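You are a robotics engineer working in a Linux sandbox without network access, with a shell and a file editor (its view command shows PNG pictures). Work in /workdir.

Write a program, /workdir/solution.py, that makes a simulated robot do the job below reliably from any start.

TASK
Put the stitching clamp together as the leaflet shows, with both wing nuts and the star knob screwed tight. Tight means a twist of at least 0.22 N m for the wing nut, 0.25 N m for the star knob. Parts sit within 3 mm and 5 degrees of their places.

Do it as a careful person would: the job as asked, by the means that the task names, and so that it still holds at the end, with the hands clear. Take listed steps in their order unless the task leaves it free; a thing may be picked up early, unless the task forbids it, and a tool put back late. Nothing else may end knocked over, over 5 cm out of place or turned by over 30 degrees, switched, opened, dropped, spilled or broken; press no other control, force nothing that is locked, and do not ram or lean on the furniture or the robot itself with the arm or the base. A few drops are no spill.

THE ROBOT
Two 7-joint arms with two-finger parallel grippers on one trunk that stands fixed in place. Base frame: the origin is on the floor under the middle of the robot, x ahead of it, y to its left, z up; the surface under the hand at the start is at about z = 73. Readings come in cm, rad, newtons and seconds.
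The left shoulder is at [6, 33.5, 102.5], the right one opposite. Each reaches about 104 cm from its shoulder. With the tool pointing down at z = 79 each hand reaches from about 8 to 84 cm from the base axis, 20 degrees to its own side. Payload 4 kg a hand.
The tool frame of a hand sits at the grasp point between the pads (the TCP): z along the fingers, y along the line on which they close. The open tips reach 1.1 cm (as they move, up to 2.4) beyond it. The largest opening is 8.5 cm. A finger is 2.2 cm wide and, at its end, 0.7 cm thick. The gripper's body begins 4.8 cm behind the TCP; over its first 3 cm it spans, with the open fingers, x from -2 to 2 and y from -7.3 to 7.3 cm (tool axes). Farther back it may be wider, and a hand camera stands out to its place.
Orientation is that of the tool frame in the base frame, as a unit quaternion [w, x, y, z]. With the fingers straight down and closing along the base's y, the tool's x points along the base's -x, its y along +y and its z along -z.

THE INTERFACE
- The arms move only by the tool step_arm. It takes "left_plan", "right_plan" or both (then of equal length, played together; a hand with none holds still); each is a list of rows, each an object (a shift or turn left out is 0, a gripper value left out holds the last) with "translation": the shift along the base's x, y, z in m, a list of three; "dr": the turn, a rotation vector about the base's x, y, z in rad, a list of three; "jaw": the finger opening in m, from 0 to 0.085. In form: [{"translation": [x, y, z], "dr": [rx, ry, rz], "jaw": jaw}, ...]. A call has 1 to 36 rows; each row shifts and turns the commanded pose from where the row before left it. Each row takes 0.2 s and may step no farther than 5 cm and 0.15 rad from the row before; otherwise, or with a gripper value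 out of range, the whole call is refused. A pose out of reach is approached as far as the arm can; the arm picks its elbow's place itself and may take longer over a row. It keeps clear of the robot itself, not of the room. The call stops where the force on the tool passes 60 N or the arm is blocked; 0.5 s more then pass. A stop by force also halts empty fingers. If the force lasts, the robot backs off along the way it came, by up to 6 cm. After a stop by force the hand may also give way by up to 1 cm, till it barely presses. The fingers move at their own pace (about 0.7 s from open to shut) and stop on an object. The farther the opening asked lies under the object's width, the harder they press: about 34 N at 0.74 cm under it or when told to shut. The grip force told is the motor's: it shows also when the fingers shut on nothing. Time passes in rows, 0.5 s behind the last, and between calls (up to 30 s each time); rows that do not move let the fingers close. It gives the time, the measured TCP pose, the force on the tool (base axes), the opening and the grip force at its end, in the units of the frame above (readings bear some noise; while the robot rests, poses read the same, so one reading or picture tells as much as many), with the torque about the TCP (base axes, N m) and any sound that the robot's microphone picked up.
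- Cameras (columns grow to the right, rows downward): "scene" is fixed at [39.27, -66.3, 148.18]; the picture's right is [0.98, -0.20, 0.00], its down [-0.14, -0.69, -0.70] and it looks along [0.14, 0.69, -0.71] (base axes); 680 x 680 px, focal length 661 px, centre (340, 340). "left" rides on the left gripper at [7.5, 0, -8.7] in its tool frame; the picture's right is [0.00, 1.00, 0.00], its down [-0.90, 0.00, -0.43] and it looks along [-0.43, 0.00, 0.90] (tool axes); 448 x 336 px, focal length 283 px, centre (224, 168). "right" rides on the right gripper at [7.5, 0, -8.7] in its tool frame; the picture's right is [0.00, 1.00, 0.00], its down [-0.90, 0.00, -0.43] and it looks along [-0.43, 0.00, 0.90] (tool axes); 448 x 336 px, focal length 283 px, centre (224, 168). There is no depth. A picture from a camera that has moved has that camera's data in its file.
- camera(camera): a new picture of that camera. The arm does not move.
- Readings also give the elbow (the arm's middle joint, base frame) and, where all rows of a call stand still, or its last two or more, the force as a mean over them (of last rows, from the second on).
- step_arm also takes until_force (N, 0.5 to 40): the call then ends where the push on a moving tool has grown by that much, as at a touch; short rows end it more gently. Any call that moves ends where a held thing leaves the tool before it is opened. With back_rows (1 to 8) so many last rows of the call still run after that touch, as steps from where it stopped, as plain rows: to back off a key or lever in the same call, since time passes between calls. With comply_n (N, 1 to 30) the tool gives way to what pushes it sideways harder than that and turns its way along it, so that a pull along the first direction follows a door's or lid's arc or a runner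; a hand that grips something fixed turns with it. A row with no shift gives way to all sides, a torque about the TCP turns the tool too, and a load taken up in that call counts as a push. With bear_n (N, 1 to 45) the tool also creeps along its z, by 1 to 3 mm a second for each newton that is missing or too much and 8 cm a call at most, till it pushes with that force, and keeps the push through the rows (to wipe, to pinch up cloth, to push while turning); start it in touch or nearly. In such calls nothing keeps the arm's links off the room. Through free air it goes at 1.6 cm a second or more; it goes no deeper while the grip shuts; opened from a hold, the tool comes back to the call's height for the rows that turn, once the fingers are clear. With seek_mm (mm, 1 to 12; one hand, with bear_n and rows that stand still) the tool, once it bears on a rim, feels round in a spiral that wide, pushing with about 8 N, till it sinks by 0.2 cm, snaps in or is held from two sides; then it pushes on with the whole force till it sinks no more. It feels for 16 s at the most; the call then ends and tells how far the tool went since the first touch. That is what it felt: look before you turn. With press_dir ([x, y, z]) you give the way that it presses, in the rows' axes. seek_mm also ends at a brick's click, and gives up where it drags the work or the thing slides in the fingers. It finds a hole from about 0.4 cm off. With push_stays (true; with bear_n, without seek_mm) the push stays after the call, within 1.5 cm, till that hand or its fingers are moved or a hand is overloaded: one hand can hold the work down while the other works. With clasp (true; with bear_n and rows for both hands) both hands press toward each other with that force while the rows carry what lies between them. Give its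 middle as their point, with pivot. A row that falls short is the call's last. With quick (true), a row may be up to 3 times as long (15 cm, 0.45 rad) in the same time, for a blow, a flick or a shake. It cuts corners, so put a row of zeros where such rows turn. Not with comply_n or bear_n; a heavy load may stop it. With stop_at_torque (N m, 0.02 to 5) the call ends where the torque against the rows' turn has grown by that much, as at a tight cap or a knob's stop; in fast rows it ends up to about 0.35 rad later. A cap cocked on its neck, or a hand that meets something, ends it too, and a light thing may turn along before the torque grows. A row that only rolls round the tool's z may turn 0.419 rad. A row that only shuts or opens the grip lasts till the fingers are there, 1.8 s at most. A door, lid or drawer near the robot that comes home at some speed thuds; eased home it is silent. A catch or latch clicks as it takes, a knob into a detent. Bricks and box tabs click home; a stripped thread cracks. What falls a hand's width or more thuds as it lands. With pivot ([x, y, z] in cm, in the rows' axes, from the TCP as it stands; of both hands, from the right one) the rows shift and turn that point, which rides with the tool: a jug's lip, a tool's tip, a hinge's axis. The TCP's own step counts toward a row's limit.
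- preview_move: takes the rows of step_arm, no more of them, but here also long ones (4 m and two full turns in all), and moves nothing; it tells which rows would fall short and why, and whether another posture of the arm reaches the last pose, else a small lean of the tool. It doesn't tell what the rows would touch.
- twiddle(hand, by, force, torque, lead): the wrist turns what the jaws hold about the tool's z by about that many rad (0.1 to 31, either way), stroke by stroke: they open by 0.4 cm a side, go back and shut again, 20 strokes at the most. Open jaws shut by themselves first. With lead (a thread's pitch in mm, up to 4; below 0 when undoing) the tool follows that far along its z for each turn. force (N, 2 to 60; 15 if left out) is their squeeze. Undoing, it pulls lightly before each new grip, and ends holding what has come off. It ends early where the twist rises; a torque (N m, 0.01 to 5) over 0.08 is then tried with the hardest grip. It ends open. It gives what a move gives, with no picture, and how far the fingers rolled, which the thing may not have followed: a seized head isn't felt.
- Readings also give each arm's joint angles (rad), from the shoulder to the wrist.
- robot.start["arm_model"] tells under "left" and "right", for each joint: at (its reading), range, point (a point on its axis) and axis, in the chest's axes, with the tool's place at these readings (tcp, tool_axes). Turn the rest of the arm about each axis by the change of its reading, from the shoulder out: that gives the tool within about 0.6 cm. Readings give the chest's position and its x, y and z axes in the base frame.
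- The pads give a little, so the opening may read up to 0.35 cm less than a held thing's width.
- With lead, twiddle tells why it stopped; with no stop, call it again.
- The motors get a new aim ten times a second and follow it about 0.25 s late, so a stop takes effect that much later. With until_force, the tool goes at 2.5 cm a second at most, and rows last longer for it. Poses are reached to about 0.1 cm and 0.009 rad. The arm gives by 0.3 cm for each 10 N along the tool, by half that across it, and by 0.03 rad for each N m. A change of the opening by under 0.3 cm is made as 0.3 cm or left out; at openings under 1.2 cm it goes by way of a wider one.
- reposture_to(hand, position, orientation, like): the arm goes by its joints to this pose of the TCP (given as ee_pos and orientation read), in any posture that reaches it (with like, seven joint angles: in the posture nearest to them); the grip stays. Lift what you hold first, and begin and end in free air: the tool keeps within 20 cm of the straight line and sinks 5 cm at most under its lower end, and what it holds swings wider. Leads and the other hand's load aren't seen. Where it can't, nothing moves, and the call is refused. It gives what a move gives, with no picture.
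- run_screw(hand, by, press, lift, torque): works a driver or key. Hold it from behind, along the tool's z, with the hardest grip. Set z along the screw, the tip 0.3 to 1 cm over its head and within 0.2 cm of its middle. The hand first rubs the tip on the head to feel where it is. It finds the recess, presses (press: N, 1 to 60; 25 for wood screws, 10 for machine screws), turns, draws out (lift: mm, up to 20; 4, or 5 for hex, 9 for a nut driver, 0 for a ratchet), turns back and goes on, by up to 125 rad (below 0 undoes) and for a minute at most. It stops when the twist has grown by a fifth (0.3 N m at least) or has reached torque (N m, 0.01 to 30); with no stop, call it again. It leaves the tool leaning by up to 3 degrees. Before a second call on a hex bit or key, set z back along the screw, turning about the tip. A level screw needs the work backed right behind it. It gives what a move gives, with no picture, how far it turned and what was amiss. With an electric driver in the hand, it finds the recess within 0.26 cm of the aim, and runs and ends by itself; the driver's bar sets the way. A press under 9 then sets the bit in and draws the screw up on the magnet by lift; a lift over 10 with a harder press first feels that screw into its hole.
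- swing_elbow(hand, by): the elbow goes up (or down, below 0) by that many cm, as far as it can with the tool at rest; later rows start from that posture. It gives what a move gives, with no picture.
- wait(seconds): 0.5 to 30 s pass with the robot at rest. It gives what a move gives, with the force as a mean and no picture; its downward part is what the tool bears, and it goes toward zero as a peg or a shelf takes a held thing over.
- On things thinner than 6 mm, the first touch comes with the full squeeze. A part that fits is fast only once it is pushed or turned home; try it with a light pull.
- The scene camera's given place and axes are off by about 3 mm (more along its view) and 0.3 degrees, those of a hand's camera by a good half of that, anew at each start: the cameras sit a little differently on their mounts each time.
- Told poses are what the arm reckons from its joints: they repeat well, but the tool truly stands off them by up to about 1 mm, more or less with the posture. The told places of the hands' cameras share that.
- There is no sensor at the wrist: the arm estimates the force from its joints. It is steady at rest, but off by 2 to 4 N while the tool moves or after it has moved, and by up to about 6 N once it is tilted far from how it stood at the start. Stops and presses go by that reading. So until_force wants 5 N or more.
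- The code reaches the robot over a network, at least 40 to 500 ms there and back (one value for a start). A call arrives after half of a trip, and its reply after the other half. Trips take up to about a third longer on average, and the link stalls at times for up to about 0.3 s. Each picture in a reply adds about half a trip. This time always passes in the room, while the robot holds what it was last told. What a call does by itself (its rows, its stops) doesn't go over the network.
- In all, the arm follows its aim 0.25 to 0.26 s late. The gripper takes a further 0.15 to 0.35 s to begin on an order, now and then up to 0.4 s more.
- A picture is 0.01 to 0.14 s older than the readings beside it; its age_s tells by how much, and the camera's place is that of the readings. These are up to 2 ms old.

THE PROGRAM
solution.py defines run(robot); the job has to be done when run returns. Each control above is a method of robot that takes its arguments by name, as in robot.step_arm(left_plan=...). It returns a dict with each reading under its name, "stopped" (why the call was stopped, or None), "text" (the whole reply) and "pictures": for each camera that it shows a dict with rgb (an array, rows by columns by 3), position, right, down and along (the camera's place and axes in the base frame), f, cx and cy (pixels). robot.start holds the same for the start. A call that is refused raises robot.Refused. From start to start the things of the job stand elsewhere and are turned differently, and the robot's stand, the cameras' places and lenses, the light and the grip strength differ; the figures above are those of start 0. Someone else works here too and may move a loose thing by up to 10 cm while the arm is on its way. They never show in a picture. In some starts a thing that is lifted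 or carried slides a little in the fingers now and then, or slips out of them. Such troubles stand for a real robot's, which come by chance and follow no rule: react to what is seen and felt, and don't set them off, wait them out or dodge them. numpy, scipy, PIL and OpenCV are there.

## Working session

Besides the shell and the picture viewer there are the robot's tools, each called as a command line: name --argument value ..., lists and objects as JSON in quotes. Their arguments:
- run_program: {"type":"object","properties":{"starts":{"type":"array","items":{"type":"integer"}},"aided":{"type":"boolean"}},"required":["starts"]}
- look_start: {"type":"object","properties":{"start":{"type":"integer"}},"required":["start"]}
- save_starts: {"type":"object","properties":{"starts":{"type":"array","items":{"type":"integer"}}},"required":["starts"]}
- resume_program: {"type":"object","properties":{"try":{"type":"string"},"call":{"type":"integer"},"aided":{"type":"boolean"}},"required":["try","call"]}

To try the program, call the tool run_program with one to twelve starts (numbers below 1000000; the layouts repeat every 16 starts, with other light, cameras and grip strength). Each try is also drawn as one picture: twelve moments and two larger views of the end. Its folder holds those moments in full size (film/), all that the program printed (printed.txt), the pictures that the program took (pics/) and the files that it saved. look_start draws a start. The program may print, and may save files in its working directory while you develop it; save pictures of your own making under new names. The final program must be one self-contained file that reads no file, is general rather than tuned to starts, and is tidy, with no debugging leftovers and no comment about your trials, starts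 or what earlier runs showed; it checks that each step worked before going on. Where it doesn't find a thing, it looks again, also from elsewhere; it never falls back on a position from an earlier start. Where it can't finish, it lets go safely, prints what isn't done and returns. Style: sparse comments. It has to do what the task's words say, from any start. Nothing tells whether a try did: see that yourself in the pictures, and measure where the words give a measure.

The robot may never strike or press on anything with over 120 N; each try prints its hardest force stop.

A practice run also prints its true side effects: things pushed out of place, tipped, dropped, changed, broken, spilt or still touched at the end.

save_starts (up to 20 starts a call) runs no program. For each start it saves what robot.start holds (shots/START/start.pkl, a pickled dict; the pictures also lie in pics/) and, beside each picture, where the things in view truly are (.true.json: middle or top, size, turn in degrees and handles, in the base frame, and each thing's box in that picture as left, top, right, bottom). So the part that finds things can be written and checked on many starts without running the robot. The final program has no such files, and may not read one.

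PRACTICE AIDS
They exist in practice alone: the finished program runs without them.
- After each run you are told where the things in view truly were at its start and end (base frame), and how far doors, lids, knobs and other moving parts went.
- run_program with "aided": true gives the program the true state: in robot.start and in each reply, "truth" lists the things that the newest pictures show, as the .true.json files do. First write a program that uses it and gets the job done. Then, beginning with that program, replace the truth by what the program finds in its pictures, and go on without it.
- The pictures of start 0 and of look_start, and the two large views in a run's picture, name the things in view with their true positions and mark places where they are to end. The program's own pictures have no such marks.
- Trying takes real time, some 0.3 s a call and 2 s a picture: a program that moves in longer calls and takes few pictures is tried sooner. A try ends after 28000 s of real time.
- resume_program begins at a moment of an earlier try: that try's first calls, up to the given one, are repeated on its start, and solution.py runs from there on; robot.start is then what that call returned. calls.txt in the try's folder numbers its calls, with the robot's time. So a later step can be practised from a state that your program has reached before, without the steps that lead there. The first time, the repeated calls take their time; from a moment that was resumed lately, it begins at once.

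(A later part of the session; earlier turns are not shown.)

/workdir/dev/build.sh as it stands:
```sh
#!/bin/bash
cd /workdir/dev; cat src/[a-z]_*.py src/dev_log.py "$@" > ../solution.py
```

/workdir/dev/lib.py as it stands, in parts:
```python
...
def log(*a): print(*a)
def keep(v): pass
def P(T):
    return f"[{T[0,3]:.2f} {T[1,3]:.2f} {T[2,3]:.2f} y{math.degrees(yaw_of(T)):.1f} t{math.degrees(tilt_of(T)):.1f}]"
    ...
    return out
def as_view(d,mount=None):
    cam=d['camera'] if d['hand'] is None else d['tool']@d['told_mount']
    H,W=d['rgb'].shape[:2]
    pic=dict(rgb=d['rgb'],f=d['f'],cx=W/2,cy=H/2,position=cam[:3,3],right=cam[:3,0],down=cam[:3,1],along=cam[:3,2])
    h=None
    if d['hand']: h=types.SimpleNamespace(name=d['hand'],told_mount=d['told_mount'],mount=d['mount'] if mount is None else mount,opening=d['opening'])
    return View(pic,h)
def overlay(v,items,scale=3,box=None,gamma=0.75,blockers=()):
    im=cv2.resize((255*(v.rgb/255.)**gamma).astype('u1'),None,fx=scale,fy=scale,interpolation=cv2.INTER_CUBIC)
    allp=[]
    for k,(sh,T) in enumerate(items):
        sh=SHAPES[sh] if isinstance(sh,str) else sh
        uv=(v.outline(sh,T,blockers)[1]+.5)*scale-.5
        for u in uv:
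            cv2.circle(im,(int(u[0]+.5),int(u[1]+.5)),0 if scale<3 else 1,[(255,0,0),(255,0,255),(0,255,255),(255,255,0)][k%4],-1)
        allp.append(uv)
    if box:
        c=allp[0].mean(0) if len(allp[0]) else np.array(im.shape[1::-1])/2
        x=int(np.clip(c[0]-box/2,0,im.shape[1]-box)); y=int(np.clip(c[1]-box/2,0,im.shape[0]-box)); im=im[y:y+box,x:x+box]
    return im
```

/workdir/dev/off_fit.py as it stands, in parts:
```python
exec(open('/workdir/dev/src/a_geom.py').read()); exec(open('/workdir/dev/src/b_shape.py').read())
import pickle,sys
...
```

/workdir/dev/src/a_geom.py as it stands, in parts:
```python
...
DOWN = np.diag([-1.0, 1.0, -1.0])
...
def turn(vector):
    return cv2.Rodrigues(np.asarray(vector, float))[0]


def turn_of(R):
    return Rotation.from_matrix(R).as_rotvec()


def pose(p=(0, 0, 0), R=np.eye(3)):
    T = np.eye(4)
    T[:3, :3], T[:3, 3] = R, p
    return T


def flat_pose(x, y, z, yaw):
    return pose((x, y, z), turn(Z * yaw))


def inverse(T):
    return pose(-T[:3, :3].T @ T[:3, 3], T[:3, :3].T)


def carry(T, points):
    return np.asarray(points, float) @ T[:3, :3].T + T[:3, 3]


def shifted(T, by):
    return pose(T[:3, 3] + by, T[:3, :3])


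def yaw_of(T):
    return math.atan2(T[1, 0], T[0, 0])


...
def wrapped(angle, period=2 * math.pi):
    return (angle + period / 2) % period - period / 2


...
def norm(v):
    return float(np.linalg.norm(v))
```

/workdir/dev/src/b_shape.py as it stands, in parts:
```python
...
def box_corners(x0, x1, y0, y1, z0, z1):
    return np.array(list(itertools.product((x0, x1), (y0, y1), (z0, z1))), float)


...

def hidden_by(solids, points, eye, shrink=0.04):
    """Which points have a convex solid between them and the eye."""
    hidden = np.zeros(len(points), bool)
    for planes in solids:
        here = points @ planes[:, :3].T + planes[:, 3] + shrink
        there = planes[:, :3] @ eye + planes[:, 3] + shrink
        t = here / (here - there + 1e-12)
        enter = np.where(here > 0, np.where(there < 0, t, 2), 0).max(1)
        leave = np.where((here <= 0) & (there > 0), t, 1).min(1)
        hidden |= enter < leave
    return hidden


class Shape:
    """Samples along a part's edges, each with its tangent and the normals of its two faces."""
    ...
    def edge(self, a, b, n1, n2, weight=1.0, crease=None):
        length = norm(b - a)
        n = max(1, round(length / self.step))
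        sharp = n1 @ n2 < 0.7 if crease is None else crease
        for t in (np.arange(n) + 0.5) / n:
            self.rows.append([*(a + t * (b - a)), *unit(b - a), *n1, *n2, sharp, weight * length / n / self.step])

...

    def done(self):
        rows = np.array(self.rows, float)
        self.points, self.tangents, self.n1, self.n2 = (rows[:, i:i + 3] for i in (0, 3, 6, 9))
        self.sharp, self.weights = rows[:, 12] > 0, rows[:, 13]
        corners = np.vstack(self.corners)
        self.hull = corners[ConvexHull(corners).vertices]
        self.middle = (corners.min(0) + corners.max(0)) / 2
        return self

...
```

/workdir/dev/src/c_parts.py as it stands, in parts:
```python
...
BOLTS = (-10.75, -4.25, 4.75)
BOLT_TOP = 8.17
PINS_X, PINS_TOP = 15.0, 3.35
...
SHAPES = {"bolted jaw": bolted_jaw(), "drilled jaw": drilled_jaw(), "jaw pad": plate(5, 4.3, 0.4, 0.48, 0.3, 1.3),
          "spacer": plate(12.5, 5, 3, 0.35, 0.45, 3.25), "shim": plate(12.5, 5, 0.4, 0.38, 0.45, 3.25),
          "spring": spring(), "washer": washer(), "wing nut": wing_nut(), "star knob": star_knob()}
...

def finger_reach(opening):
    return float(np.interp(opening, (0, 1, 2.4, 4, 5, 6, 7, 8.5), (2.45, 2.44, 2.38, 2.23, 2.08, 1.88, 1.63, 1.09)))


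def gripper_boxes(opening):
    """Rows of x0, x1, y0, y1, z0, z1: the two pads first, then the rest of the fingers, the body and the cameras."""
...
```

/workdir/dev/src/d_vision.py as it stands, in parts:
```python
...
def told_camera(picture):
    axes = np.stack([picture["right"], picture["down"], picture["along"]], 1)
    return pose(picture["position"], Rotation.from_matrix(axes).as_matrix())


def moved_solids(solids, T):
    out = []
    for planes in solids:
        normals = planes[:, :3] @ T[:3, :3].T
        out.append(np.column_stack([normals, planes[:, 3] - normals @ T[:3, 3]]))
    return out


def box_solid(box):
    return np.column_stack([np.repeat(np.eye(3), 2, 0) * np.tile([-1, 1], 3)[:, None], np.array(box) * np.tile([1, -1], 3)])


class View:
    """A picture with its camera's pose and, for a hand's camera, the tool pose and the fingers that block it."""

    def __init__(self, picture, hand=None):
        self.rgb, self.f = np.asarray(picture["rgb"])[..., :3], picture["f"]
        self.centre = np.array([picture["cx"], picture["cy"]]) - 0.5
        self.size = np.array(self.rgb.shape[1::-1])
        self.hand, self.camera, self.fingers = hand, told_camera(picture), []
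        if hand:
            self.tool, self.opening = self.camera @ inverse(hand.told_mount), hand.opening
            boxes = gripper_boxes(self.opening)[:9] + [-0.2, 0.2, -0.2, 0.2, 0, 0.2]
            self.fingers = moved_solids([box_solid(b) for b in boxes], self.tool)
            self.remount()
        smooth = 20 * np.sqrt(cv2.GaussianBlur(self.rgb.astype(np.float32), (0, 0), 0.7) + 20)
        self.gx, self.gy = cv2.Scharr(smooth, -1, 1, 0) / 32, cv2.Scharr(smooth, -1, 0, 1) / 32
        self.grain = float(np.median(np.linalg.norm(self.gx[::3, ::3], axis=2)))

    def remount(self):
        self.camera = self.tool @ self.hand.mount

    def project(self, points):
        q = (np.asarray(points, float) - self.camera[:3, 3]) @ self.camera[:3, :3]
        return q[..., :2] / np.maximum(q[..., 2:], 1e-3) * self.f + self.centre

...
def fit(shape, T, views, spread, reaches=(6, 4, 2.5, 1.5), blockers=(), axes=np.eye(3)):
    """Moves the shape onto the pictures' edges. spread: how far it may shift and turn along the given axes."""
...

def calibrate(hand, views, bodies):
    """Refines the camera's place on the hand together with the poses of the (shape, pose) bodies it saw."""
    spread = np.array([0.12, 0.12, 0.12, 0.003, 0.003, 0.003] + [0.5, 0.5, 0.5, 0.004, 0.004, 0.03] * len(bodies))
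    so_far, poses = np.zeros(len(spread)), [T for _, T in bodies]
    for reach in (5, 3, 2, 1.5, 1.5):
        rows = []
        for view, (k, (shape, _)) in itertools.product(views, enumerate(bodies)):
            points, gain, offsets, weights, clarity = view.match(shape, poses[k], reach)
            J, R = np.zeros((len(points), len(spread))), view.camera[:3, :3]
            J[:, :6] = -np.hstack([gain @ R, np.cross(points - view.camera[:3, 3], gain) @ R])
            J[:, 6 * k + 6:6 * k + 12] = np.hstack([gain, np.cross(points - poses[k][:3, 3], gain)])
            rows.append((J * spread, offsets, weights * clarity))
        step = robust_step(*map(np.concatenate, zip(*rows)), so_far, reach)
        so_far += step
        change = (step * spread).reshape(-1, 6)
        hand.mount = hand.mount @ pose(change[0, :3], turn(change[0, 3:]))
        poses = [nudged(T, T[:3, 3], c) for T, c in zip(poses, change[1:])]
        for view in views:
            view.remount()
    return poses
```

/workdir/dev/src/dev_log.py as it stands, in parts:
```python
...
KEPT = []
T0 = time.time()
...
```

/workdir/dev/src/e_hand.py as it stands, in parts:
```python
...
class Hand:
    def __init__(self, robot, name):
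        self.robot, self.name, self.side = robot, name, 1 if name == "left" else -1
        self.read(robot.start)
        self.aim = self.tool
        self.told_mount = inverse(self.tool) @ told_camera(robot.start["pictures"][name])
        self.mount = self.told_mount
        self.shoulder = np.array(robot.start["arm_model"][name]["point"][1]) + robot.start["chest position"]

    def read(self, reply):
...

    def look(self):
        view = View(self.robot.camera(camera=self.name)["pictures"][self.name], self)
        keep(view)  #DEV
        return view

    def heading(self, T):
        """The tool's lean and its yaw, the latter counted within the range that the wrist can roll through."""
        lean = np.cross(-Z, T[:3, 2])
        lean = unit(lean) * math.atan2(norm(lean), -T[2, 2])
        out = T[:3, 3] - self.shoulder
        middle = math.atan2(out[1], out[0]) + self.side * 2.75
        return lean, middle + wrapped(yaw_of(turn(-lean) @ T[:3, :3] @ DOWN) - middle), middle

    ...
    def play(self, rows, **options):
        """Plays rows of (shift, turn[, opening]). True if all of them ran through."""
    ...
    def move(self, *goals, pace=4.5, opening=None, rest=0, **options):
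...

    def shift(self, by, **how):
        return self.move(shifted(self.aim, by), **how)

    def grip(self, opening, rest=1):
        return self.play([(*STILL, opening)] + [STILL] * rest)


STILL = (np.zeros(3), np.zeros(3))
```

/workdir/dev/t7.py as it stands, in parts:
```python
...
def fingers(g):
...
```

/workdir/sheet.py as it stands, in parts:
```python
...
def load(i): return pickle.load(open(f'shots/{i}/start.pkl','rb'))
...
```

```bash
cd /workdir/dev && python3 - <<'EOF'
s=open('src/b_shape.py').read()
s=s.replace('''    def done(self):
''','''    def add(self, other, T, weight=1.0):
        rows = np.array(other.rows, float)
        rows[:, :12] = (rows[:, :12].reshape(-1, 3) @ T[:3, :3].T).reshape(-1, 12)
        rows[:, :3] += T[:3, 3]
        rows[:, 13] *= weight
        self.rows += rows.tolist()
        self.solids += moved_solids(other.solids, T)
        self.corners += [carry(T, c) for c in other.corners]
        return self

    def done(self):
''')
s=s.replace('''def hidden_by(''','''def moved_solids(solids, T):
    out = []
    for planes in solids:
        normals = planes[:, :3] @ T[:3, :3].T
        out.append(np.column_stack([normals, planes[:, 3] - normals @ T[:3, 3]]))
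    return out


def hidden_by(''')
open('src/b_shape.py','w').write(s)

s=open('src/c_parts.py').read()
s=s.replace('''def finger_reach(opening):''','''MOUNT = pose((7.5, 0, -8.7), np.array([[0, -0.9028, -0.43], [1, 0, 0], [0, -0.43, 0.9028]]) @ np.diag([1, 1.000026, 1.000026]))


def open_fingers():
    s = Shape(0.15)
    lines = [((-1.1, 4.27, -2.4), (-1.1, 4.27, 0.8), -Y), ((-0.8, 4.27, 1.13), (0.8, 4.27, 1.13), -Y),
             ((1.14, 4.37, 0.69), (1.14, 4.78, 0.69), X), ((1.14, 4.88, 0.55), (1.14, 4.88, -2.55), X),
             ((1.14, 4.5, -2.67), (1.14, 4.83, -2.67), X)]
    for (a, b, normal), mirror in itertools.product(lines, (np.ones(3), np.array([1, -1, 1]))):
        s.edge(a * mirror, b * mirror, normal * mirror, normal * mirror, crease=True)
    s.corners = [box_corners(-1.1, 1.1, -4.9, 4.9, -2.7, 1.1)]
    return s.done()


OPEN_FINGERS = open_fingers()


def finger_reach(opening):''')
s=s.replace("np.array([[0, -0.9028, -0.43], [1, 0, 0], [0, -0.43, 0.9028]]) @ np.diag([1, 1.000026, 1.000026]))","turn(Y * -0.4445) @ turn(Z * math.pi / 2))")
open('src/c_parts.py','w').write(s)

s=open('src/d_vision.py').read()
a=s.index('def moved_solids'); b=s.index('def box_solid'); s=s[:a]+s[b:]
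a=s.index('class View:'); b=s.index('    def project(')
s=s[:a]+'''class View:
    """A picture with its camera's pose and the solids that block part of it."""

    def __init__(self, picture, camera, fingers=()):
        self.rgb, self.f = np.asarray(picture["rgb"])[..., :3], picture["f"]
        self.centre = np.array([picture["cx"], picture["cy"]]) - 0.5
        self.size = np.array(self.rgb.shape[1::-1])
        self.camera, self.fingers = camera, fingers
        smooth = 20 * np.sqrt(cv2.GaussianBlur(self.rgb.astype(np.float32), (0, 0), 0.7) + 20)
        self.gx, self.gy = cv2.Scharr(smooth, -1, 1, 0) / 32, cv2.Scharr(smooth, -1, 0, 1) / 32
        self.grain = float(np.median(np.linalg.norm(self.gx[::3, ::3], axis=2)))

'''+s[b:]
s=s[:s.index('\n\ndef calibrate')]
open('src/d_vision.py','w').write(s)

s=open('src/e_hand.py').read()
a=s.index('        self.read(robot.start)'); b=s.index('        self.shoulder')
s=s[:a]+'''        self.read(robot.start)
        self.aim = self.tool
        picture = robot.start["pictures"][name]
        self.camera_offset = told_camera(picture)[:3, 3] - (self.tool @ MOUNT)[:3, 3]
        self.calibrate(picture)
'''+s[b:]
a=s.index('    def look(self)'); b=s.index('    def heading')
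s=s[:a]+'''    def calibrate(self, picture):
        """Finds how the camera sits on its mount from where it shows the open fingers."""
        T, _ = fit(OPEN_FINGERS, np.eye(4), [View(picture, MOUNT)], [0.15, 0.15, 0.2] + [0.003] * 3, (12, 9, 6, 4, 2.5, 1.5))
        self.mount = inverse(T) @ MOUNT

    def look(self):
        picture = self.robot.camera(camera=self.name)["pictures"][self.name]
        tool = shifted(told_camera(picture), -self.camera_offset) @ inverse(MOUNT)
        boxes = gripper_boxes(self.opening)[:9] + [-0.1, 0.1, -0.05, 0.05, 0, 0.05]
        view = View(picture, tool @ self.mount, moved_solids([box_solid(b) for b in boxes], tool))
        view.tool = tool
        keep(view, self)  #DEV
        return view

'''+s[b:]
s=s.replace('''    def shift(self, by''','''    def home_in(self, goal, point=(0, 0, 0)):
        """Goes to the goal and takes out what the joints' friction leaves over at the given point of the tool."""
        arrived = self.move(goal, rest=1)
        for _ in range(3):
            miss = carry(goal, point) - carry(self.tool, point)
            if not arrived or (norm(miss[:2]) < 0.05 and norm(turn_of(goal[:3, :3] @ self.tool[:3, :3].T)[2]) < 0.004):
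                break
            better = goal @ inverse(self.tool) @ self.aim
            arrived = self.move(shifted(better, Z * 0.6), better, rest=1)
        return arrived

    def shift(self, by''')
open('src/e_hand.py','w').write(s)

s=open('src/dev_log.py').read()
s=s[:s.index('def keep')]+'''def keep(view, h=None):
    d = dict(rgb=view.rgb, f=view.f, hand=h.name if h else None, camera=view.camera, tool=getattr(view, "tool", None), opening=h.opening if h else None, fingers=view.fingers)
    view.number = len(KEPT); KEPT.append(0)
    with open("views.pkl", "ab") as f:
        pickle.dump(d, f)
    log(f"    view {view.number}")
TRUE={'bolted clamp jaw':'bolted jaw','drilled clamp jaw':'drilled jaw','jaw pad':'jaw pad','spacer block':'spacer','leather shim':'shim','clamp spring':'spring','clamp washer':'washer','wing nut':'wing nut','star knob':'star knob'}
def truth(things):
    out={}
    for t in things:
        if t['name'] in TRUE:
            k=TRUE[t['name']]; z=t['foot_top_z'][0]+(1.65 if k=='drilled jaw' else 0)
            out.setdefault(k,[]).append(flat_pose(*t['centre'][:2],z,math.radians(t['yaw'])))
    return out
'''
open('src/dev_log.py','w').write(s)

s=open('lib.py').read()
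a=s.index('def as_view'); b=s.index('def overlay')
s=s[:a]+'''def as_view(d):
    H,W=d['rgb'].shape[:2]
    v=View(dict(rgb=d['rgb'],f=d['f'],cx=W/2,cy=H/2),d['camera'],d['fingers']); v.tool=d['tool']; v.opening=d['opening']; v.hand=d['hand']
    return v
'''+s[b:]
s=s.replace("def keep(v): pass","def keep(*v): pass")
open('lib.py','w').write(s)
EOF
cat > e5.py <<'EOF'

def down(p,yaw): return pose(p,turn(Z*yaw)@DOWN)
FLAT=[.3,.3,.3,.01,.01,.1]
def run(robot):
    H={n:Hand(robot,n) for n in('left','right')}; L,R=H['left'],H['right']
    T=truth(robot.start['truth']); base=T['bolted jaw'][0]; dj=T['drilled jaw'][0]
    def park(h): h.move(down([h.aim[0,3],h.aim[1,3],max(h.aim[2,3],95)],h.heading(h.aim)[1]),down([28,h.side*52,98],h.side*1.57))
    park(R)
    def pick(h,kind,Tp,gyaw,width,tipz,gx=0,hover=2.5):
        sh=SHAPES[kind]; top=sh.hull[:,2].max()
        G=pose([gx,0,tipz+finger_reach(width)],turn(Z*gyaw)@DOWN)
        g=Tp@G; hi=pose([g[0,3],g[1,3],88],g[:3,:3]); op=min(8.5,width+2.0)
        h.move(shifted(hi,hi[:3,1]*5+hi[:3,0]*2),opening=op,rest=1); a=h.look()
        h.move(hi,shifted(g,Z*(top-tipz+hover)),rest=1); b=h.look()
        Tp,s=fit(sh,Tp,[a,b],FLAT); log('found',kind,P(Tp),s)
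        Tp=flat_pose(*Tp[:3,3],yaw_of(Tp))
        g=Tp@G
        h.move(shifted(g,Z*(top-tipz+.5))); h.move(g,pace=1,rest=1,until_force=10)
        h.grip(0,1); held=inverse(h.tool)@Tp; held[1,3]=0
        log('held expected',P(held),h.opening)
        h.move(shifted(h.aim,Z*1),pace=.5)
        h.move(pose([*h.aim[:2,3],h.aim[2,3]-Tp[2,3]+base[2,3]+BOLT_TOP+1.5+(1.7 if kind=='drilled jaw' else 0)],h.aim[:3,:3]),rest=1)
        return held
    def in_hand(kind,held,vs):
        out=[]
        for v in vs:
            Th,s=fit(SHAPES[kind],v.tool@held,[v],[.2,.1,.3,.02,.05,.03],axes=v.tool[:3,:3]); log('  free z',P(inverse(v.tool)@Th),round(s,2))
            Th,s=fit(SHAPES[kind],v.tool@held,[v],[.2,.05,.01,.005,.005,.03],axes=v.tool[:3,:3]); out.append(inverse(v.tool)@Th); log('  held',P(out[-1]),round(s,2))
        return out[-1]
    placed=[]
    def assembly():
        s=Shape(1).add(SHAPES['bolted jaw'],np.eye(4))
        for k,S in placed: s.add(SHAPES[k],S,0.3)
        return s.done()
    def place(h,kind,held,seat,entry,tests=(),release=True):
        nonlocal base
        g=base@seat@inverse(held); hi=pose([g[0,3],g[1,3],h.aim[2,3]],g[:3,:3]); vs=[]
        s0=1 if (h.aim[:3,3]-hi[:3,3])@base[:3,1]>0 else -1
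        for sd in(s0,-s0):
            h.move(shifted(hi,base[:3,1]*sd*5.5+Z*1+hi[:3,0]*1.5),rest=1); vs.append(h.look())
        held=in_hand(kind,held,vs)
        for v in vs: v.fingers=v.fingers+moved_solids(SHAPES[kind].solids,v.tool@held)
        A=assembly()
        for v in vs:
            b,s=fit(A,base,[v],[.3,.3,.2,.002,.002,.02]); log('  single',P(b),round(s,2))
        base,s=fit(A,base,vs,[.3,.3,.2,.002,.002,.02]); log('base',P(base),s)
        base=flat_pose(*base[:3,3],yaw_of(base))
        g=base@seat@inverse(held); up=entry-seat[2,3]
        h.move(pose([g[0,3],g[1,3],h.aim[2,3]],g[:3,:3]))
        log('seat z',g[2,3],'entry z',g[2,3]+up)
        for dx,dy,seek in (*tests,(0,0,0)):
            o=base[:3,0]*dx+base[:3,1]*dy
            h.home_in(shifted(g,Z*(up+.3)+o),held[:3,3])
            if (dx,dy)==(0,0): h.look()
            if not release and (dx,dy)==(0,0): return g
            if seek:
                h.play([STILL]*2,bear_n=10,seek_mm=seek); log(h.reply['text'][:700])
            else: h.shift(-Z*min(up+.6,1.2),pace=.2,until_force=8)
            log('TEST',kind,dx,dy,seek,'depth',round(g[2,3]+up-h.tool[2,3],2),'side',(base[:3,:2].T@(h.tool[:3,3]-g[:3,3])).round(2),h.force)
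            if (dx,dy)!=(0,0):
                h.look(); h.shift(Z*(g[2,3]+up+.8-h.tool[2,3]),pace=.5)
        if not h.stopped: h.shift(Z*(g[2,3]-.3-h.tool[2,3]),pace=.5,until_force=10)
        log('left to go',h.tool[2,3]-g[2,3]); h.look()
        h.grip(h.opening+1.5,0); h.move(shifted(h.aim,Z*(up+4)),rest=1); v=h.look()
        Tq,s=fit(SHAPES[kind],base@seat,[v],[.2,.2,.2,.03,.03,.05]); log('PLACED',kind,P(inverse(base@seat)@Tq),s)
        placed.append((kind,seat))
    hp=math.pi/2
    held=pick(L,'jaw pad',T['jaw pad'][0],hp*2,4.3,0.0); place(L,'jaw pad',held,flat_pose(15,0,2.98,hp),PINS_TOP,[(.1,0,0),(0,.17,0),(.2,.2,5)])
    sp=T['spacer'][0]; sp=flat_pose(*sp[:3,3],wrapped(yaw_of(sp)-math.pi,math.pi)+math.pi)
    held=pick(L,'spacer',sp,0,5,1.0); place(L,'spacer',held,flat_pose(-7.5,0,1.76,math.pi),BOLT_TOP)
    held=pick(L,'shim',T['shim'][0],math.pi,5,-0.2); place(L,'shim',held,flat_pose(-7.5,0,4.76,0),BOLT_TOP,[(.1,0,0),(-.1,0,0),(0,.17,0),(.2,.2,5)])
    park(L)
    sp=flat_pose(*T['spring'][0][:3,3],-hp)
    held=pick(R,'spring',sp,0,1.35,1.4); place(R,'spring',held,flat_pose(4.75,0,1.76,0),BOLT_TOP)
    held=pick(R,'drilled jaw',dj,0,5,0.1,gx=-1); place(R,'drilled jaw',held,flat_pose(1.75,0,5.16,0),BOLT_TOP)
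    for i in range(3):
        held=pick(R,'washer',T['washer'][i],0,2.4,-0.3); place(R,'washer',held,flat_pose(BOLTS[i],0,6.94,0),BOLT_TOP,[(.1,0,0),(-.1,0,0),(0,.17,0),(.2,.2,5)] if i==0 else ())
    nt=T['wing nut'][0]; nt=flat_pose(*nt[:3,3],wrapped(yaw_of(nt)+hp,math.pi)-hp)
    held=pick(R,'wing nut',nt,0,1.5,0.25); g=place(R,'wing nut',held,flat_pose(BOLTS[1],0,7.14,0),BOLT_TOP,release=False)
    log('real',time.time()-T0)
EOF
./build.sh e5.py && python3 -c "
from lib import *
print(MOUNT)
s=Shape(1).add(SHAPES['bolted jaw'],np.eye(4)).add(SHAPES['shim'],flat_pose(1,2,3,.3)).done(); print(s.points.shape)
import types
st=pickle.load(open('/workdir/shots/2/start.pkl','rb')); h=Hand(types.SimpleNamespace(start=st),'left'); print(h.mount[:3,3],h.camera_offset,h.shoulder)
"
```

```text
[[ 0.    -0.903 -0.43   7.5  ]
 [ 1.     0.     0.     0.   ]
 [ 0.    -0.43   0.903 -8.7  ]
 [ 0.     0.     0.     1.   ]]
(2088, 3)
[ 7.438 -0.05  -8.49 ] [ 0.145 -0.032 -0.07 ] [  5.98  33.55 102.49]
```

run_program --starts '[2,4]' --aided true

```text
start 2: the program ran to its end; ended at 343 s after 262 calls; force stops 2, the hardest at 63 N; side effects: clamp nut is still touched; picture: runs/006_start2/film.png
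truly, at the start (base frame, cm): bolted clamp jaw middle [46.5, 0.4, 78.6], turned -90.0 degrees; spacer block middle [55.1, 31.3, 76.0], turned 157.0 degrees; leather shim middle [42.0, 27.1, 75.5], turned -90.0 degrees; jaw pad middle [33.0, 27.1, 75.5], turned -90.0 degrees; clamp spring middle [47.7, -22.8, 76.2], turned -34.0 degrees; drilled clamp jaw middle [35.5, 0.6, 77.0], turned -90.0 degrees; clamp washer middle [33.0, -21.4, 75.4], turned -90.0 degrees; clamp washer middle [33.0, -26.9, 75.4], turned -90.0 degrees; clamp washer middle [33.0, -32.4, 75.4], turned -90.0 degrees; wing nut middle [40.9, -28.2, 75.5], turned -97.0 degrees; wing nut middle [29.9, -36.8, 74.0], turned 169.0 degrees; star knob middle [55.6, -24.8, 75.7], turned 30.0 degrees; stitching clamp work board middle [42.5, -0.4, 74.9], turned -90.0 degrees; stitching clamp leaflet middle [72.5, -2.9, 86.3], turned -93.0 degrees
truly, at the end (base frame, cm): bolted clamp jaw middle [46.0, -0.4, 78.6], turned -91.0 degrees; spacer block middle [52.6, 6.7, 76.0], turned 89.0 degrees; leather shim middle [46.2, 7.1, 76.5], turned -92.0 degrees; jaw pad middle [46.0, -16.2, 78.2], turned 0.0 degrees; drilled clamp jaw middle [45.9, -2.2, 78.9], turned -92.0 degrees; clamp washer middle [40.6, 20.5, 74.6], turned -17.0 degrees; clamp washer middle [46.3, 6.4, 79.9], turned 101.0 degrees; clamp washer middle [46.5, -3.1, 80.8], turned 56.0 degrees; wing nut middle [46.1, 4.4, 84.4], turned -91.0 degrees; wing nut middle [29.9, -36.8, 74.0], turned 169.0 degrees; stitching clamp work board middle [42.5, -0.4, 74.9], turned -90.0 degrees; stitching clamp leaflet middle [72.5, -2.9, 86.3], turned -93.0 degrees

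start 4: the program crashed; ended at 265 s after 228 calls; force stops 0; side effects: none; picture: runs/006_start4/film.png
truly, at the start (base frame, cm): bolted clamp jaw middle [51.4, 6.3, 78.6], turned -91.0 degrees; spacer block middle [59.9, 34.2, 76.0], turned -76.0 degrees; leather shim middle [47.3, 33.1, 75.5], turned -91.0 degrees; jaw pad middle [38.3, 33.3, 75.5], turned -91.0 degrees; clamp spring middle [33.4, -22.8, 76.2], turned -3.0 degrees; drilled clamp jaw middle [40.4, 6.8, 77.0], turned -91.0 degrees; clamp washer middle [37.5, -15.2, 75.4], turned -91.0 degrees; clamp washer middle [37.4, -20.7, 75.4], turned -91.0 degrees; wing nut middle [43.1, -25.5, 75.5], turned -18.0 degrees; wing nut middle [32.3, -8.3, 75.5], turned -146.0 degrees; star knob middle [59.3, -5.7, 75.7], turned 109.0 degrees; stitching clamp leaflet middle [77.9, -1.8, 86.3], turned -91.0 degrees; stitching clamp work board middle [47.3, 5.6, 74.9], turned -91.0 degrees
truly, at the end (base frame, cm): bolted clamp jaw middle [51.4, 6.3, 78.6], turned -91.0 degrees; spacer block middle [51.5, 13.7, 77.8], turned -91.0 degrees; leather shim middle [51.4, 13.8, 79.5], turned -91.0 degrees; drilled clamp jaw middle [51.3, 4.6, 79.8], turned -91.0 degrees; clamp washer middle [52.1, 17.0, 82.6], turned -92.0 degrees; clamp washer middle [51.4, 10.5, 81.6], turned -92.0 degrees; wing nut middle [43.1, -25.5, 75.5], turned -18.0 degrees; wing nut middle [32.3, -8.3, 75.5], turned -146.0 degrees; stitching clamp work board middle [47.3, 5.6, 74.9], turned -91.0 degrees; stitching clamp leaflet middle [77.9, -1.8, 86.3], turned -91.0 degrees
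Traceback (most recent call last):
  File "solution.py", line 609, in run
    held=pick(R,'washer',T['washer'][i],0,2.4,-0.3); place(R,'washer',held,flat_pose(BOLTS[i],0,6.94,0),BOLT_TOP,[(.1,0,0),(-.1,0,0),(0,.17,0),(.2,.2,5)] if i==0 else ())
                         ~~~~~~~~~~~^^^
IndexError: list index out of range
```

```bash
cd /workdir/runs; ls -la --time-style=full-iso 006*/log.txt 006*/solution.py; for r in 006_start2 006_start4; do echo == $r; grep -v '^    ' $r/log.txt | cut -c1-330; done
```

```text
-rw-r--r-- 1 agent agent 36750 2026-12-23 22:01:18.706255029 +0000 006_start2/log.txt
-rw-r--r-- 1 agent agent 28556 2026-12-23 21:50:14.282715577 +0000 006_start2/solution.py
-rw-r--r-- 1 agent agent 29421 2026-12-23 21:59:08.226250260 +0000 006_start4/log.txt
-rw-r--r-- 1 agent agent 28556 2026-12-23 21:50:13.144368195 +0000 006_start4/solution.py
== 006_start2
found jaw pad [33.11 27.08 75.30 y-90.2 t0.4] 0.9127745547906998
held expected [-0.06 0.00 2.17 y0.0 t179.9] 4.29
  free z [-0.02 0.01 2.23 y0.1 t176.8] 0.63
  held [-0.09 0.00 2.17 y-0.0 t179.8] 0.86
  free z [-0.12 0.01 2.22 y-0.1 t179.8] 0.89
  held [-0.09 0.00 2.17 y-0.1 t179.8] 0.88
  single [46.53 0.24 74.52 y-90.2 t0.1] 0.85
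  single [46.52 0.32 74.49 y-90.3 t0.0] 0.91
base [46.53 0.24 74.51 y-90.2 t0.1] 0.8799370200994835
seat z 79.6630562660229 entry z 80.03305626602291
TEST jaw pad 0.1 0 0 depth -0.06 side [0.19 0.11] [0.3 0.1 1.2]
TEST jaw pad 0 0.17 0 depth -0.07 side [0.   0.18] [-0.7 -0.4  1.3]
clock: 55.5
left_ee_pos: [46.09, -14.76, 79.77]
left_orientation: [-0.002, 1.0, 0.001, 0.0]
left_force: [0.5, -7.1, 7.7]
left_mean force: [-0.2, -1.6, 7.86]
left_wrist_torque: [0.4, 0.34, -0.32]
left_width: 4.29
left_finger_force: 26.8
left_joint angles: [1.054, 1.0, 0.412, 1.108, -0.384, 1.108, -0.644]
left_elbow: [24.1, 2.39, 125.0]
right_ee_pos: [27.92, -52.02, 97.96]
right_orientation: [0.0, 0.707, 0.708, 0.001]
right_force: [0.8, -0.8, -1.0]
right_mean force: [0.71, -0.84, -0.98]
right_wrist_torque: [0.31, 0.1, 0.09]
right_width: 8.51
right_finger_force: 0.0
right_joint angles: [-0.864, 0.047, -0.15, 2.046, 0.007, 1.051, 2.283]
right_elbow: [6.79, -34.8, 144.46]
left joints allow a turn
TEST jaw pad 0.2 0.2 5 depth 0.26 side [ 0.   -0.49] [ 0.5 -7.1  7.7]
TEST jaw pad 0 0 0 depth -0.06 side [0.03 0.03] [ 0.9 -1.   0.7]
left to go 0.4269437339770974
PLACED jaw pad [-0.06 -0.08 0.18 y-0.0 t3.5] 0.7376832109381168
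found spacer [55.14 31.30 74.43 y157.0 t0.2] 0.8264593894816227
held expected [0.04 0.00 3.03 y-180.0 t179.9] 4.99
  free z [0.03 0.07 2.98 y179.9 t178.8] 0.79
  held [-0.01 0.02 3.02 y180.0 t179.8] 0.72
  free z [0.04 0.04 2.97 y179.9 t179.4] 0.78
  held [0.02 0.02 3.02 y-180.0 t179.9] 0.72
  single [46.21 0.83 74.55 y-90.7 t0.0] 0.91
  single [46.23 0.05 74.51 y-90.7 t0.0] 0.64
base [46.21 0.20 74.56 y-90.7 t0.0] 0.6461673864918903
seat z 79.34394727566813 entry z 85.75394727566812
TEST spacer 0 0 0 depth 0.15 side [-0.06 -0.06] [-0.1 -0.9  1.2]
left to go 6.256052724331866
PLACED spacer [0.32 -0.11 -0.11 y-0.1 t2.5] 0.15675345786903472
found shim [42.10 27.08 75.31 y-90.2 t0.6] 0.942891474128299
held expected [-0.05 0.00 1.88 y0.0 t179.7] 4.99
  free z [-0.08 0.01 1.90 y-0.1 t179.5] 0.89
  held [-0.07 0.01 1.88 y-0.1 t179.7] 0.88
  free z [-0.08 0.00 1.90 y-0.1 t179.4] 0.9
  held [-0.07 0.00 1.88 y-0.1 t179.6] 0.89
  single [46.22 0.19 74.52 y-90.7 t0.0] 0.4
  single [46.19 0.25 74.52 y-90.6 t0.0] 0.43
base [46.20 0.24 74.56 y-90.7 t0.0] 0.4156317718389014
seat z 81.20561256066819 entry z 84.61561256066818
TEST shim 0.1 0 0 depth 0.08 side [0.06 0.09] [ 0.3 -0.4  1.4]
TEST shim -0.1 0 0 depth 0.07 side [-0.06  0.04] [ 1.4 -1.2  0.5]
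TEST shim 0 0.17 0 depth 0.07 side [0.06 0.2 ] [-0.6 -0.9  2.3]
clock: 148.8
left_ee_pos: [46.08, 7.66, 84.56]
left_orientation: [-0.005, -0.703, 0.711, -0.005]
left_force: [-2.0, -3.0, 6.6]
left_mean force: [0.19, -1.11, 7.51]
left_wrist_torque: [0.14, 0.07, 0.05]
left_width: 4.99
left_finger_force: 26.9
left_joint angles: [0.372, 0.635, -0.278, 1.7, 0.206, 0.827, 0.846]
left_elbow: [29.41, 24.51, 136.4]
right_ee_pos: [27.92, -52.02, 97.97]
right_orientation: [0.0, 0.707, 0.708, 0.001]
right_force: [-1.4, 0.0, -1.5]
right_mean force: [-1.32, 0.0, -1.49]
right_wrist_torque: [0.15, -0.17, 0.04]
right_width: 8.51
right_finger_force: 0.1
right_joint angles: [-0.864, 0.047, -0.15, 2.046, 0.007, 1.051, 2.283]
right_elbow: [6.79, -34.8, 144.46]
left joints all
TEST shim 0.2 0.2 5 depth 0.06 side [ 0.02 -0.22] [-2.  -3.   6.6]
TEST shim 0 0 0 depth 0.06 side [ 0.02 -0.02] [-0.6 -1.7  1.7]
left to go 3.3543874393318163
PLACED shim [-0.17 -0.48 -0.03 y-0.2 t1.9] 0.39038764383768176
found spring [47.76 -22.80 74.65 y-89.9 t0.9] 0.778646819391763
held expected [0.04 0.00 3.77 y-180.0 t179.8] 1.41
  free z [-0.16 -0.02 4.21 y180.0 t178.8] 0.69
  held [0.05 0.00 3.77 y-180.0 t179.8] 0.56
  free z [-0.33 0.02 4.19 y-179.9 t178.5] 0.64
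  held [0.04 -0.00 3.77 y-180.0 t179.8] 0.54
  single [46.17 0.17 74.38 y-90.9 t0.0] 0.5
  single [46.20 0.24 74.46 y-90.6 t0.0] 0.46
base [46.19 0.22 74.50 y-90.7 t0.0] 0.47441850048723677
seat z 80.02910952682672 entry z 86.43910952682671
TEST spring 0 0 0 depth -0.14 side [-0.04  0.  ] [-1.6 -0.2 -1.7]
left to go 6.550890473173283
PLACED spring [-0.15 0.01 -0.04 y0.0 t0.6] 0.3647668447109352
found drilled jaw [35.53 0.61 77.00 y-90.1 t0.2] 0.9301814603822869
held expected [-0.94 0.00 2.11 y-179.6 t179.9] 4.99
  free z [-0.94 -0.02 2.19 y-179.8 t179.5] 0.84
  held [-0.91 -0.01 2.13 y-179.8 t179.9] 0.75
  free z [-0.95 -0.01 2.20 y-179.8 t179.7] 0.85
  held [-0.92 -0.01 2.13 y-179.9 t179.9] 0.73
  single [46.16 0.16 74.42 y-90.6 t0.0] 0.33
  single [46.16 0.21 74.47 y-91.0 t0.0] 0.38
base [46.16 0.21 74.47 y-90.9 t0.0] 0.35355502547315293
seat z 81.76126753974378 entry z 84.77126753974379
TEST drilled jaw 0 0 0 depth -0.25 side [-0.04 -0.06] [-0.4  0.  -0.2]
left to go 3.258732460256212
PLACED drilled jaw [0.19 0.19 0.09 y1.4 t0.3] 0.15889645484466766
found washer [33.07 -21.35 75.46 y-89.9 t0.2] 0.9169032902973642
held expected [-0.01 0.00 2.07 y179.9 t179.7] 2.29
  free z [-0.09 -0.02 2.28 y179.9 t178.1] 0.63
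  held [0.06 -0.01 2.07 y179.9 t179.7] 0.57
  free z [-0.03 -0.02 2.14 y179.9 t177.9] 0.71
  held [0.03 -0.02 2.07 y179.9 t179.7] 0.62
  single [46.25 0.23 74.53 y-90.2 t0.0] 0.28
  single [46.13 0.14 74.51 y-90.6 t0.0] 0.39
base [46.14 0.18 74.58 y-90.6 t0.0] 0.3401142709490163
seat z 83.59215152863834 entry z 84.82215152863834
TEST washer 0.1 0 0 depth -2.46 side [-0.22  0.25] [-2.4 -2.8  1.2]
TEST washer -0.1 0 0 depth -2.43 side [-0.34  0.3 ] [-1.7 -2.1  1.8]
TEST washer 0 0.17 0 depth -2.46 side [-0.46  0.51] [-1.  -1.8  3.1]
clock: 253.1
left_ee_pos: [27.98, 52.04, 97.96]
left_orientation: [0.001, -0.705, 0.709, 0.004]
left_force: [0.4, -1.2, 1.1]
left_mean force: [0.48, -1.03, 1.11]
left_wrist_torque: [0.4, 0.33, -0.19]
left_width: 6.51
left_finger_force: 0.1
left_joint angles: [-0.595, 0.038, 0.12, 2.053, 0.003, 1.049, 2.292]
left_elbow: [7.1, 34.39, 144.51]
right_ee_pos: [46.67, 11.98, 84.16]
right_orientation: [-0.008, 0.704, 0.707, 0.07]
right_force: [-0.4, 0.5, -0.2]
right_mean force: [-0.76, -0.87, 7.43]
right_wrist_torque: [0.04, 0.05, 0.05]
right_width: 0.97
right_finger_force: 27.0
right_joint angles: [0.635, 0.831, -0.363, 1.346, 0.34, 0.885, 0.506]
right_elbow: [31.2, -15.1, 130.99]
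right joints allo
TEST washer 0.2 0.2 5 depth 0.66 side [-1.08  0.37] [-0.4  0.5 -0.2]
TEST washer 0 0 0 depth 0.53 side [ 0.02 -0.03] [-1.7  0.2  2.7]
left to go 0.17784847136165638
PLACED washer [0.01 -0.01 0.06 y0.0 t0.6] 0.23623221118314003
found washer [33.07 -26.84 75.46 y-89.9 t0.3] 0.917473709014067
held expected [0.00 0.00 1.99 y179.7 t179.8] 2.29
  free z [-0.07 -0.03 2.20 y179.7 t178.0] 0.65
  held [0.10 -0.01 1.99 y179.7 t179.8] 0.58
  free z [-0.06 -0.04 2.16 y179.7 t177.5] 0.66
  held [0.06 -0.02 1.99 y179.7 t179.7] 0.56
  single [46.15 0.21 74.58 y-90.8 t0.0] 0.46
  single [45.98 0.23 74.58 y-91.5 t0.0] 0.51
base [46.07 0.34 74.78 y-91.2 t0.1] 0.4524781039390965
seat z 83.7139759615284 entry z 84.94397596152841
TEST washer 0 0 0 depth 0.18 side [-0.03 -0.07] [-1.8 -1.  -1.1]
left to go 1.0460240384716002
PLACED washer [-0.08 -0.03 -0.06 y0.0 t0.1] 0.24807389489794238
found washer [33.08 -32.36 75.45 y-89.9 t0.2] 0.9098861423983189
held expected [-0.02 0.00 2.12 y-180.0 t179.8] 2.29
  free z [-0.11 -0.00 2.33 y-179.9 t177.7] 0.69
  held [0.09 0.01 2.12 y-180.0 t179.8] 0.66
  free z [-0.04 -0.01 2.25 y-179.9 t178.0] 0.69
  held [0.06 -0.00 2.12 y-180.0 t179.8] 0.63
  single [46.14 0.40 74.77 y-91.0 t0.1] 0.39
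  single [46.01 0.22 74.62 y-90.8 t0.0] 0.43
base [46.09 0.29 74.94 y-90.9 t0.0] 0.38297478016742365
seat z 83.99979933011484 entry z 85.22979933011484
TEST washer 0 0 0 depth 0.35 side [-0.01  0.02] [ 0.3  0.7 -1.8]
left to go 0.8802006698851557
PLACED washer [0.03 -0.15 0.02 y-0.0 t0.0] 0.29079838185197815
found wing nut [40.99 -28.15 74.62 y-97.2 t0.1] 0.829279734331848
held expected [-0.03 0.00 2.75 y180.0 t179.6] 1.52
  free z [0.16 -0.01 2.62 y-179.6 t179.1] 0.71
  held [0.06 -0.01 2.74 y-179.6 t179.6] 0.7
  free z [0.17 -0.01 2.60 y179.9 t178.9] 0.7
  held [0.05 -0.01 2.74 y179.9 t179.6] 0.7
  single [46.14 0.32 74.90 y-90.7 t0.0] 0.43
  single [46.01 0.39 74.92 y-91.7 t0.0] 0.51
base [46.06 0.32 74.98 y-91.2 t0.1] 0.4187184307134532
seat z 84.86215463963809 entry z 85.8921546396381
real 663.614839553833
== 006_start4
found jaw pad [38.35 33.35 75.31 y-90.9 t0.1] 0.9109402547987058
held expected [0.02 0.00 2.16 y-0.1 t179.8] 4.28
  free z [0.05 0.01 2.23 y0.1 t176.8] 0.66
  held [-0.01 0.00 2.17 y0.0 t179.6] 0.87
  free z [-0.04 0.00 2.21 y-0.1 t179.2] 0.88
  held [-0.02 0.00 2.17 y0.1 t179.7] 0.86
  single [51.35 6.32 74.50 y-90.8 t0.1] 0.86
  single [51.35 6.31 74.57 y-90.9 t0.0] 0.81
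base [51.35 6.31 74.57 y-90.8 t0.1] 0.8368958634416832
seat z 79.71265642138593 entry z 80.08265642138593
TEST jaw pad 0.1 0 0 depth 0.04 side [ 0.11 -0.03] [0.7 0.5 0.4]
TEST jaw pad 0 0.17 0 depth 0.02 side [-0.04  0.2 ] [ 0.2 -0.4  0.3]
clock: 55.8
left_ee_pos: [51.74, -8.04, 79.72]
left_orientation: [-0.013, 1.0, 0.003, -0.004]
left_force: [-3.6, 3.4, 9.3]
left_mean force: [0.03, -0.27, 7.81]
left_wrist_torque: [0.23, -0.07, 0.17]
left_width: 4.32
left_finger_force: 19.6
left_joint angles: [0.902, 0.99, 0.367, 1.122, -0.325, 1.107, -0.543]
left_elbow: [28.3, 5.69, 125.39]
right_ee_pos: [28.08, -52.02, 98.08]
right_orientation: [0.0, 0.707, 0.707, -0.001]
right_force: [0.6, -0.6, 2.5]
right_mean force: [0.74, -0.59, 2.45]
right_wrist_torque: [0.19, 0.04, -0.05]
right_width: 8.53
right_finger_force: 0.1
right_joint angles: [-0.836, 0.047, -0.127, 2.04, 0.009, 1.056, 2.274]
right_elbow: [6.9, -34.8, 144.51]
left joints allow 
TEST jaw pad 0.2 0.2 5 depth 0.36 side [-0.67  0.57] [-3.6  3.4  9.3]
TEST jaw pad 0 0 0 depth 0.04 side [-0.06  0.08] [1.3 0.8 1.5]
left to go 0.3273435786140766
PLACED jaw pad [0.00 0.03 0.16 y-0.4 t3.9] 0.7377096098558441
found spacer [59.84 34.33 74.43 y104.4 t0.1] 0.8044244208319622
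held expected [0.05 0.00 3.10 y-179.6 t179.7] 5.0
  free z [0.04 0.03 3.07 y-179.9 t179.6] 0.79
  held [0.04 0.01 3.09 y-179.8 t179.9] 0.79
  free z [0.04 0.04 3.07 y-179.9 t179.5] 0.77
  held [0.05 0.02 3.09 y-179.9 t179.9] 0.75
  single [51.39 6.23 74.52 y-91.1 t0.0] 0.92
  single [51.38 6.24 74.51 y-91.0 t0.0] 0.8
base [51.38 6.24 74.51 y-91.0 t0.0] 0.8767917007131726
seat z 79.3533810620081 entry z 85.7633810620081
TEST spacer 0 0 0 depth 0.93 side [-0.05  0.04] [ 0.   0.4 -1.4]
left to go -0.04338106200809477
PLACED spacer [0.07 -0.02 -0.22 y-0.2 t1.3] 0.7383503197349397
found shim [47.36 33.23 75.28 y-90.9 t0.4] 0.9359632537081898
held expected [-0.02 0.00 1.96 y-0.0 t180.0] 5.0
  free z [0.01 0.01 1.98 y-0.1 t179.8] 0.89
  held [0.02 0.01 1.96 y-0.1 t179.9] 0.89
  free z [-0.00 0.01 1.99 y-0.1 t179.8] 0.88
  held [0.01 0.01 1.97 y-0.1 t179.9] 0.87
  single [51.39 6.20 74.53 y-91.0 t0.0] 0.78
  single [51.41 6.23 74.50 y-91.2 t0.0] 0.78
base [51.40 6.23 74.49 y-91.1 t0.0] 0.7819013679488146
seat z 81.21230459997075 entry z 84.62230459997075
TEST shim 0.1 0 0 depth 0.93 side [ 0.05 -0.05] [ 0.7  0.2 -0.8]
TEST shim -0.1 0 0 depth 0.84 side [-0.05 -0.01] [-0.2 -0.1  0.2]
TEST shim 0 0.17 0 depth 0.01 side [0.03 0.2 ] [ 1.1 -0.1  1.7]
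clock: 134.8
left_ee_pos: [51.65, 13.96, 81.34]
left_orientation: [-0.007, -0.698, 0.716, 0.005]
left_force: [0.4, 0.6, 1.4]
left_mean force: [0.02, 0.25, 5.16]
left_wrist_torque: [-0.13, -0.02, 0.04]
left_width: 5.0
left_finger_force: 19.4
left_joint angles: [0.244, 0.731, -0.229, 1.628, 0.195, 0.82, 1.044]
left_elbow: [33.29, 26.8, 133.9]
right_ee_pos: [28.1, -52.03, 98.07]
right_orientation: [-0.001, 0.707, 0.707, -0.001]
right_force: [-0.1, -0.3, 0.9]
right_mean force: [-0.25, -0.3, 0.85]
right_wrist_torque: [0.13, -0.27, -0.04]
right_width: 8.53
right_finger_force: 0.0
right_joint angles: [-0.834, 0.047, -0.126, 2.04, 0.009, 1.056, 2.274]
right_elbow: [6.9, -34.8, 144.51]
left joints al
TEST shim 0.2 0.2 5 depth 3.28 side [-0.22  0.09] [0.4 0.6 1.4]
TEST shim 0 0 0 depth 0.02 side [0.09 0.08] [-0.7  0.3  0.5]
left to go 3.3876954000292443
PLACED shim [-0.14 -0.39 0.19 y0.2 t1.2] 0.41182819355693784
found spring [33.45 -22.79 74.75 y-90.2 t0.7] 0.7619313024340388
held expected [0.05 0.00 3.88 y-179.9 t179.8] 1.4
  free z [-0.14 0.01 4.01 y-179.9 t177.8] 0.66
  held [0.09 0.02 3.88 y-180.0 t179.8] 0.62
  free z [-0.09 0.03 4.21 y-179.9 t179.3] 0.74
  held [0.08 0.02 3.88 y-180.0 t179.8] 0.62
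  single [51.37 6.22 74.47 y-91.4 t0.1] 0.63
  single [51.37 6.21 74.46 y-91.4 t0.1] 0.78
base [51.37 6.21 74.46 y-91.4 t0.1] 0.706724951961483
seat z 80.10264125642755 entry z 86.51264125642754
TEST spring 0 0 0 depth 0.84 side [-0.02 -0.02] [1.2 0.9 1.9]
left to go 0.25735874357245336
PLACED spring [0.08 -0.03 -0.03 y-0.1 t1.8] 0.6341325899680043
found drilled jaw [40.36 6.80 77.01 y-91.1 t0.2] 0.9322903129192446
held expected [-0.99 0.00 2.22 y180.0 t179.8] 5.0
  free z [-1.00 -0.00 2.29 y180.0 t179.6] 0.81
  held [-0.97 0.00 2.24 y180.0 t179.7] 0.75
  free z [-1.01 -0.00 2.30 y180.0 t179.6] 0.81
  held [-0.97 0.00 2.24 y180.0 t179.7] 0.73
  single [51.36 6.20 74.48 y-91.7 t0.0] 0.37
  single [51.36 6.21 74.50 y-91.5 t0.0] 0.4
base [51.36 6.20 74.48 y-91.6 t0.0] 0.3908932087811182
seat z 81.8881852031254 entry z 84.89818520312541
TEST drilled jaw 0 0 0 depth 0.7 side [-0.05  0.  ] [1.2 3.9 2.6]
left to go 0.14181479687459841
PLACED drilled jaw [0.03 0.03 0.12 y-0.1 t0.0] 0.884981890584771
found washer [37.45 -15.17 75.35 y-90.9 t0.2] 0.9307846982066655
held expected [0.02 0.00 2.07 y179.8 t179.9] 2.27
  free z [-0.07 -0.02 2.14 y179.8 t178.5] 0.67
  held [-0.01 -0.02 2.07 y179.8 t179.9] 0.63
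  free z [-0.15 -0.00 2.24 y179.8 t178.6] 0.77
  held [-0.05 0.02 2.07 y179.8 t179.9] 0.65
  single [51.47 6.10 74.51 y-90.8 t0.0] 0.65
  single [51.38 6.09 74.45 y-91.3 t0.1] 0.76
base [51.38 6.09 74.45 y-91.3 t0.1] 0.7177622984875155
seat z 83.46034590611983 entry z 84.69034590611983
TEST washer 0.1 0 0 depth 0.78 side [0.07 0.03] [2.4 0.6 2.3]
TEST washer -0.1 0 0 depth 0.11 side [-0.03  0.  ] [-0.2 -0.2  1.3]
TEST washer 0 0.17 0 depth 0.12 side [-0.03  0.22] [ 1.  -0.2  0.8]
clock: 234.1
left_ee_pos: [27.92, 52.08, 97.97]
left_orientation: [-0.002, -0.706, 0.708, 0.004]
left_force: [0.2, -0.4, -0.3]
left_mean force: [0.3, -0.65, -0.35]
left_wrist_torque: [0.13, -0.16, -0.04]
left_width: 6.55
left_finger_force: 0.1
left_joint angles: [-0.649, 0.044, 0.065, 2.047, 0.005, 1.056, 2.285]
left_elbow: [7.2, 34.59, 144.51]
right_ee_pos: [51.66, 16.67, 83.96]
right_orientation: [0.001, 0.717, 0.697, 0.001]
right_force: [-0.8, 0.7, 1.4]
right_mean force: [-0.92, -0.34, 3.93]
right_wrist_torque: [0.25, -0.11, -0.11]
right_width: 0.94
right_finger_force: 19.9
right_joint angles: [0.757, 1.086, -0.222, 0.74, 0.202, 1.33, 0.632]
right_elbow: [33.4, -7.9, 122.28]
right joints 
TEST washer 0.2 0.2 5 depth 0.73 side [0.22 0.07] [-0.8  0.7  1.4]
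TEST washer 0 0 0 depth 0.67 side [-0.02  0.04] [-1.7 -1.5  5.2]
left to go 0.49965409388016724
PLACED washer [0.07 -0.00 0.03 y0.0 t0.1] 0.3031044628872012
found washer [37.36 -20.66 75.38 y-90.7 t0.2] 0.931804556380139
held expected [0.05 0.00 2.09 y179.9 t179.8] 2.27
  free z [-0.00 -0.00 2.18 y179.9 t178.2] 0.71
  held [0.08 -0.00 2.09 y179.9 t179.8] 0.64
  free z [0.00 -0.01 2.17 y179.9 t178.1] 0.6
  held [0.07 -0.01 2.09 y179.9 t179.8] 0.56
  single [51.37 6.28 74.52 y-91.0 t0.1] 0.71
  single [51.34 6.31 74.53 y-91.2 t0.1] 0.8
base [51.34 6.29 74.52 y-91.2 t0.1] 0.7523573763117636
seat z 83.5523604555456 entry z 84.7823604555456
TEST washer 0 0 0 depth 0.85 side [-0.03  0.  ] [2.  0.6 2.3]
left to go 0.3676395444544056
PLACED washer [-0.02 -0.04 0.14 y-0.0 t1.0] 0.6905781081190127
```

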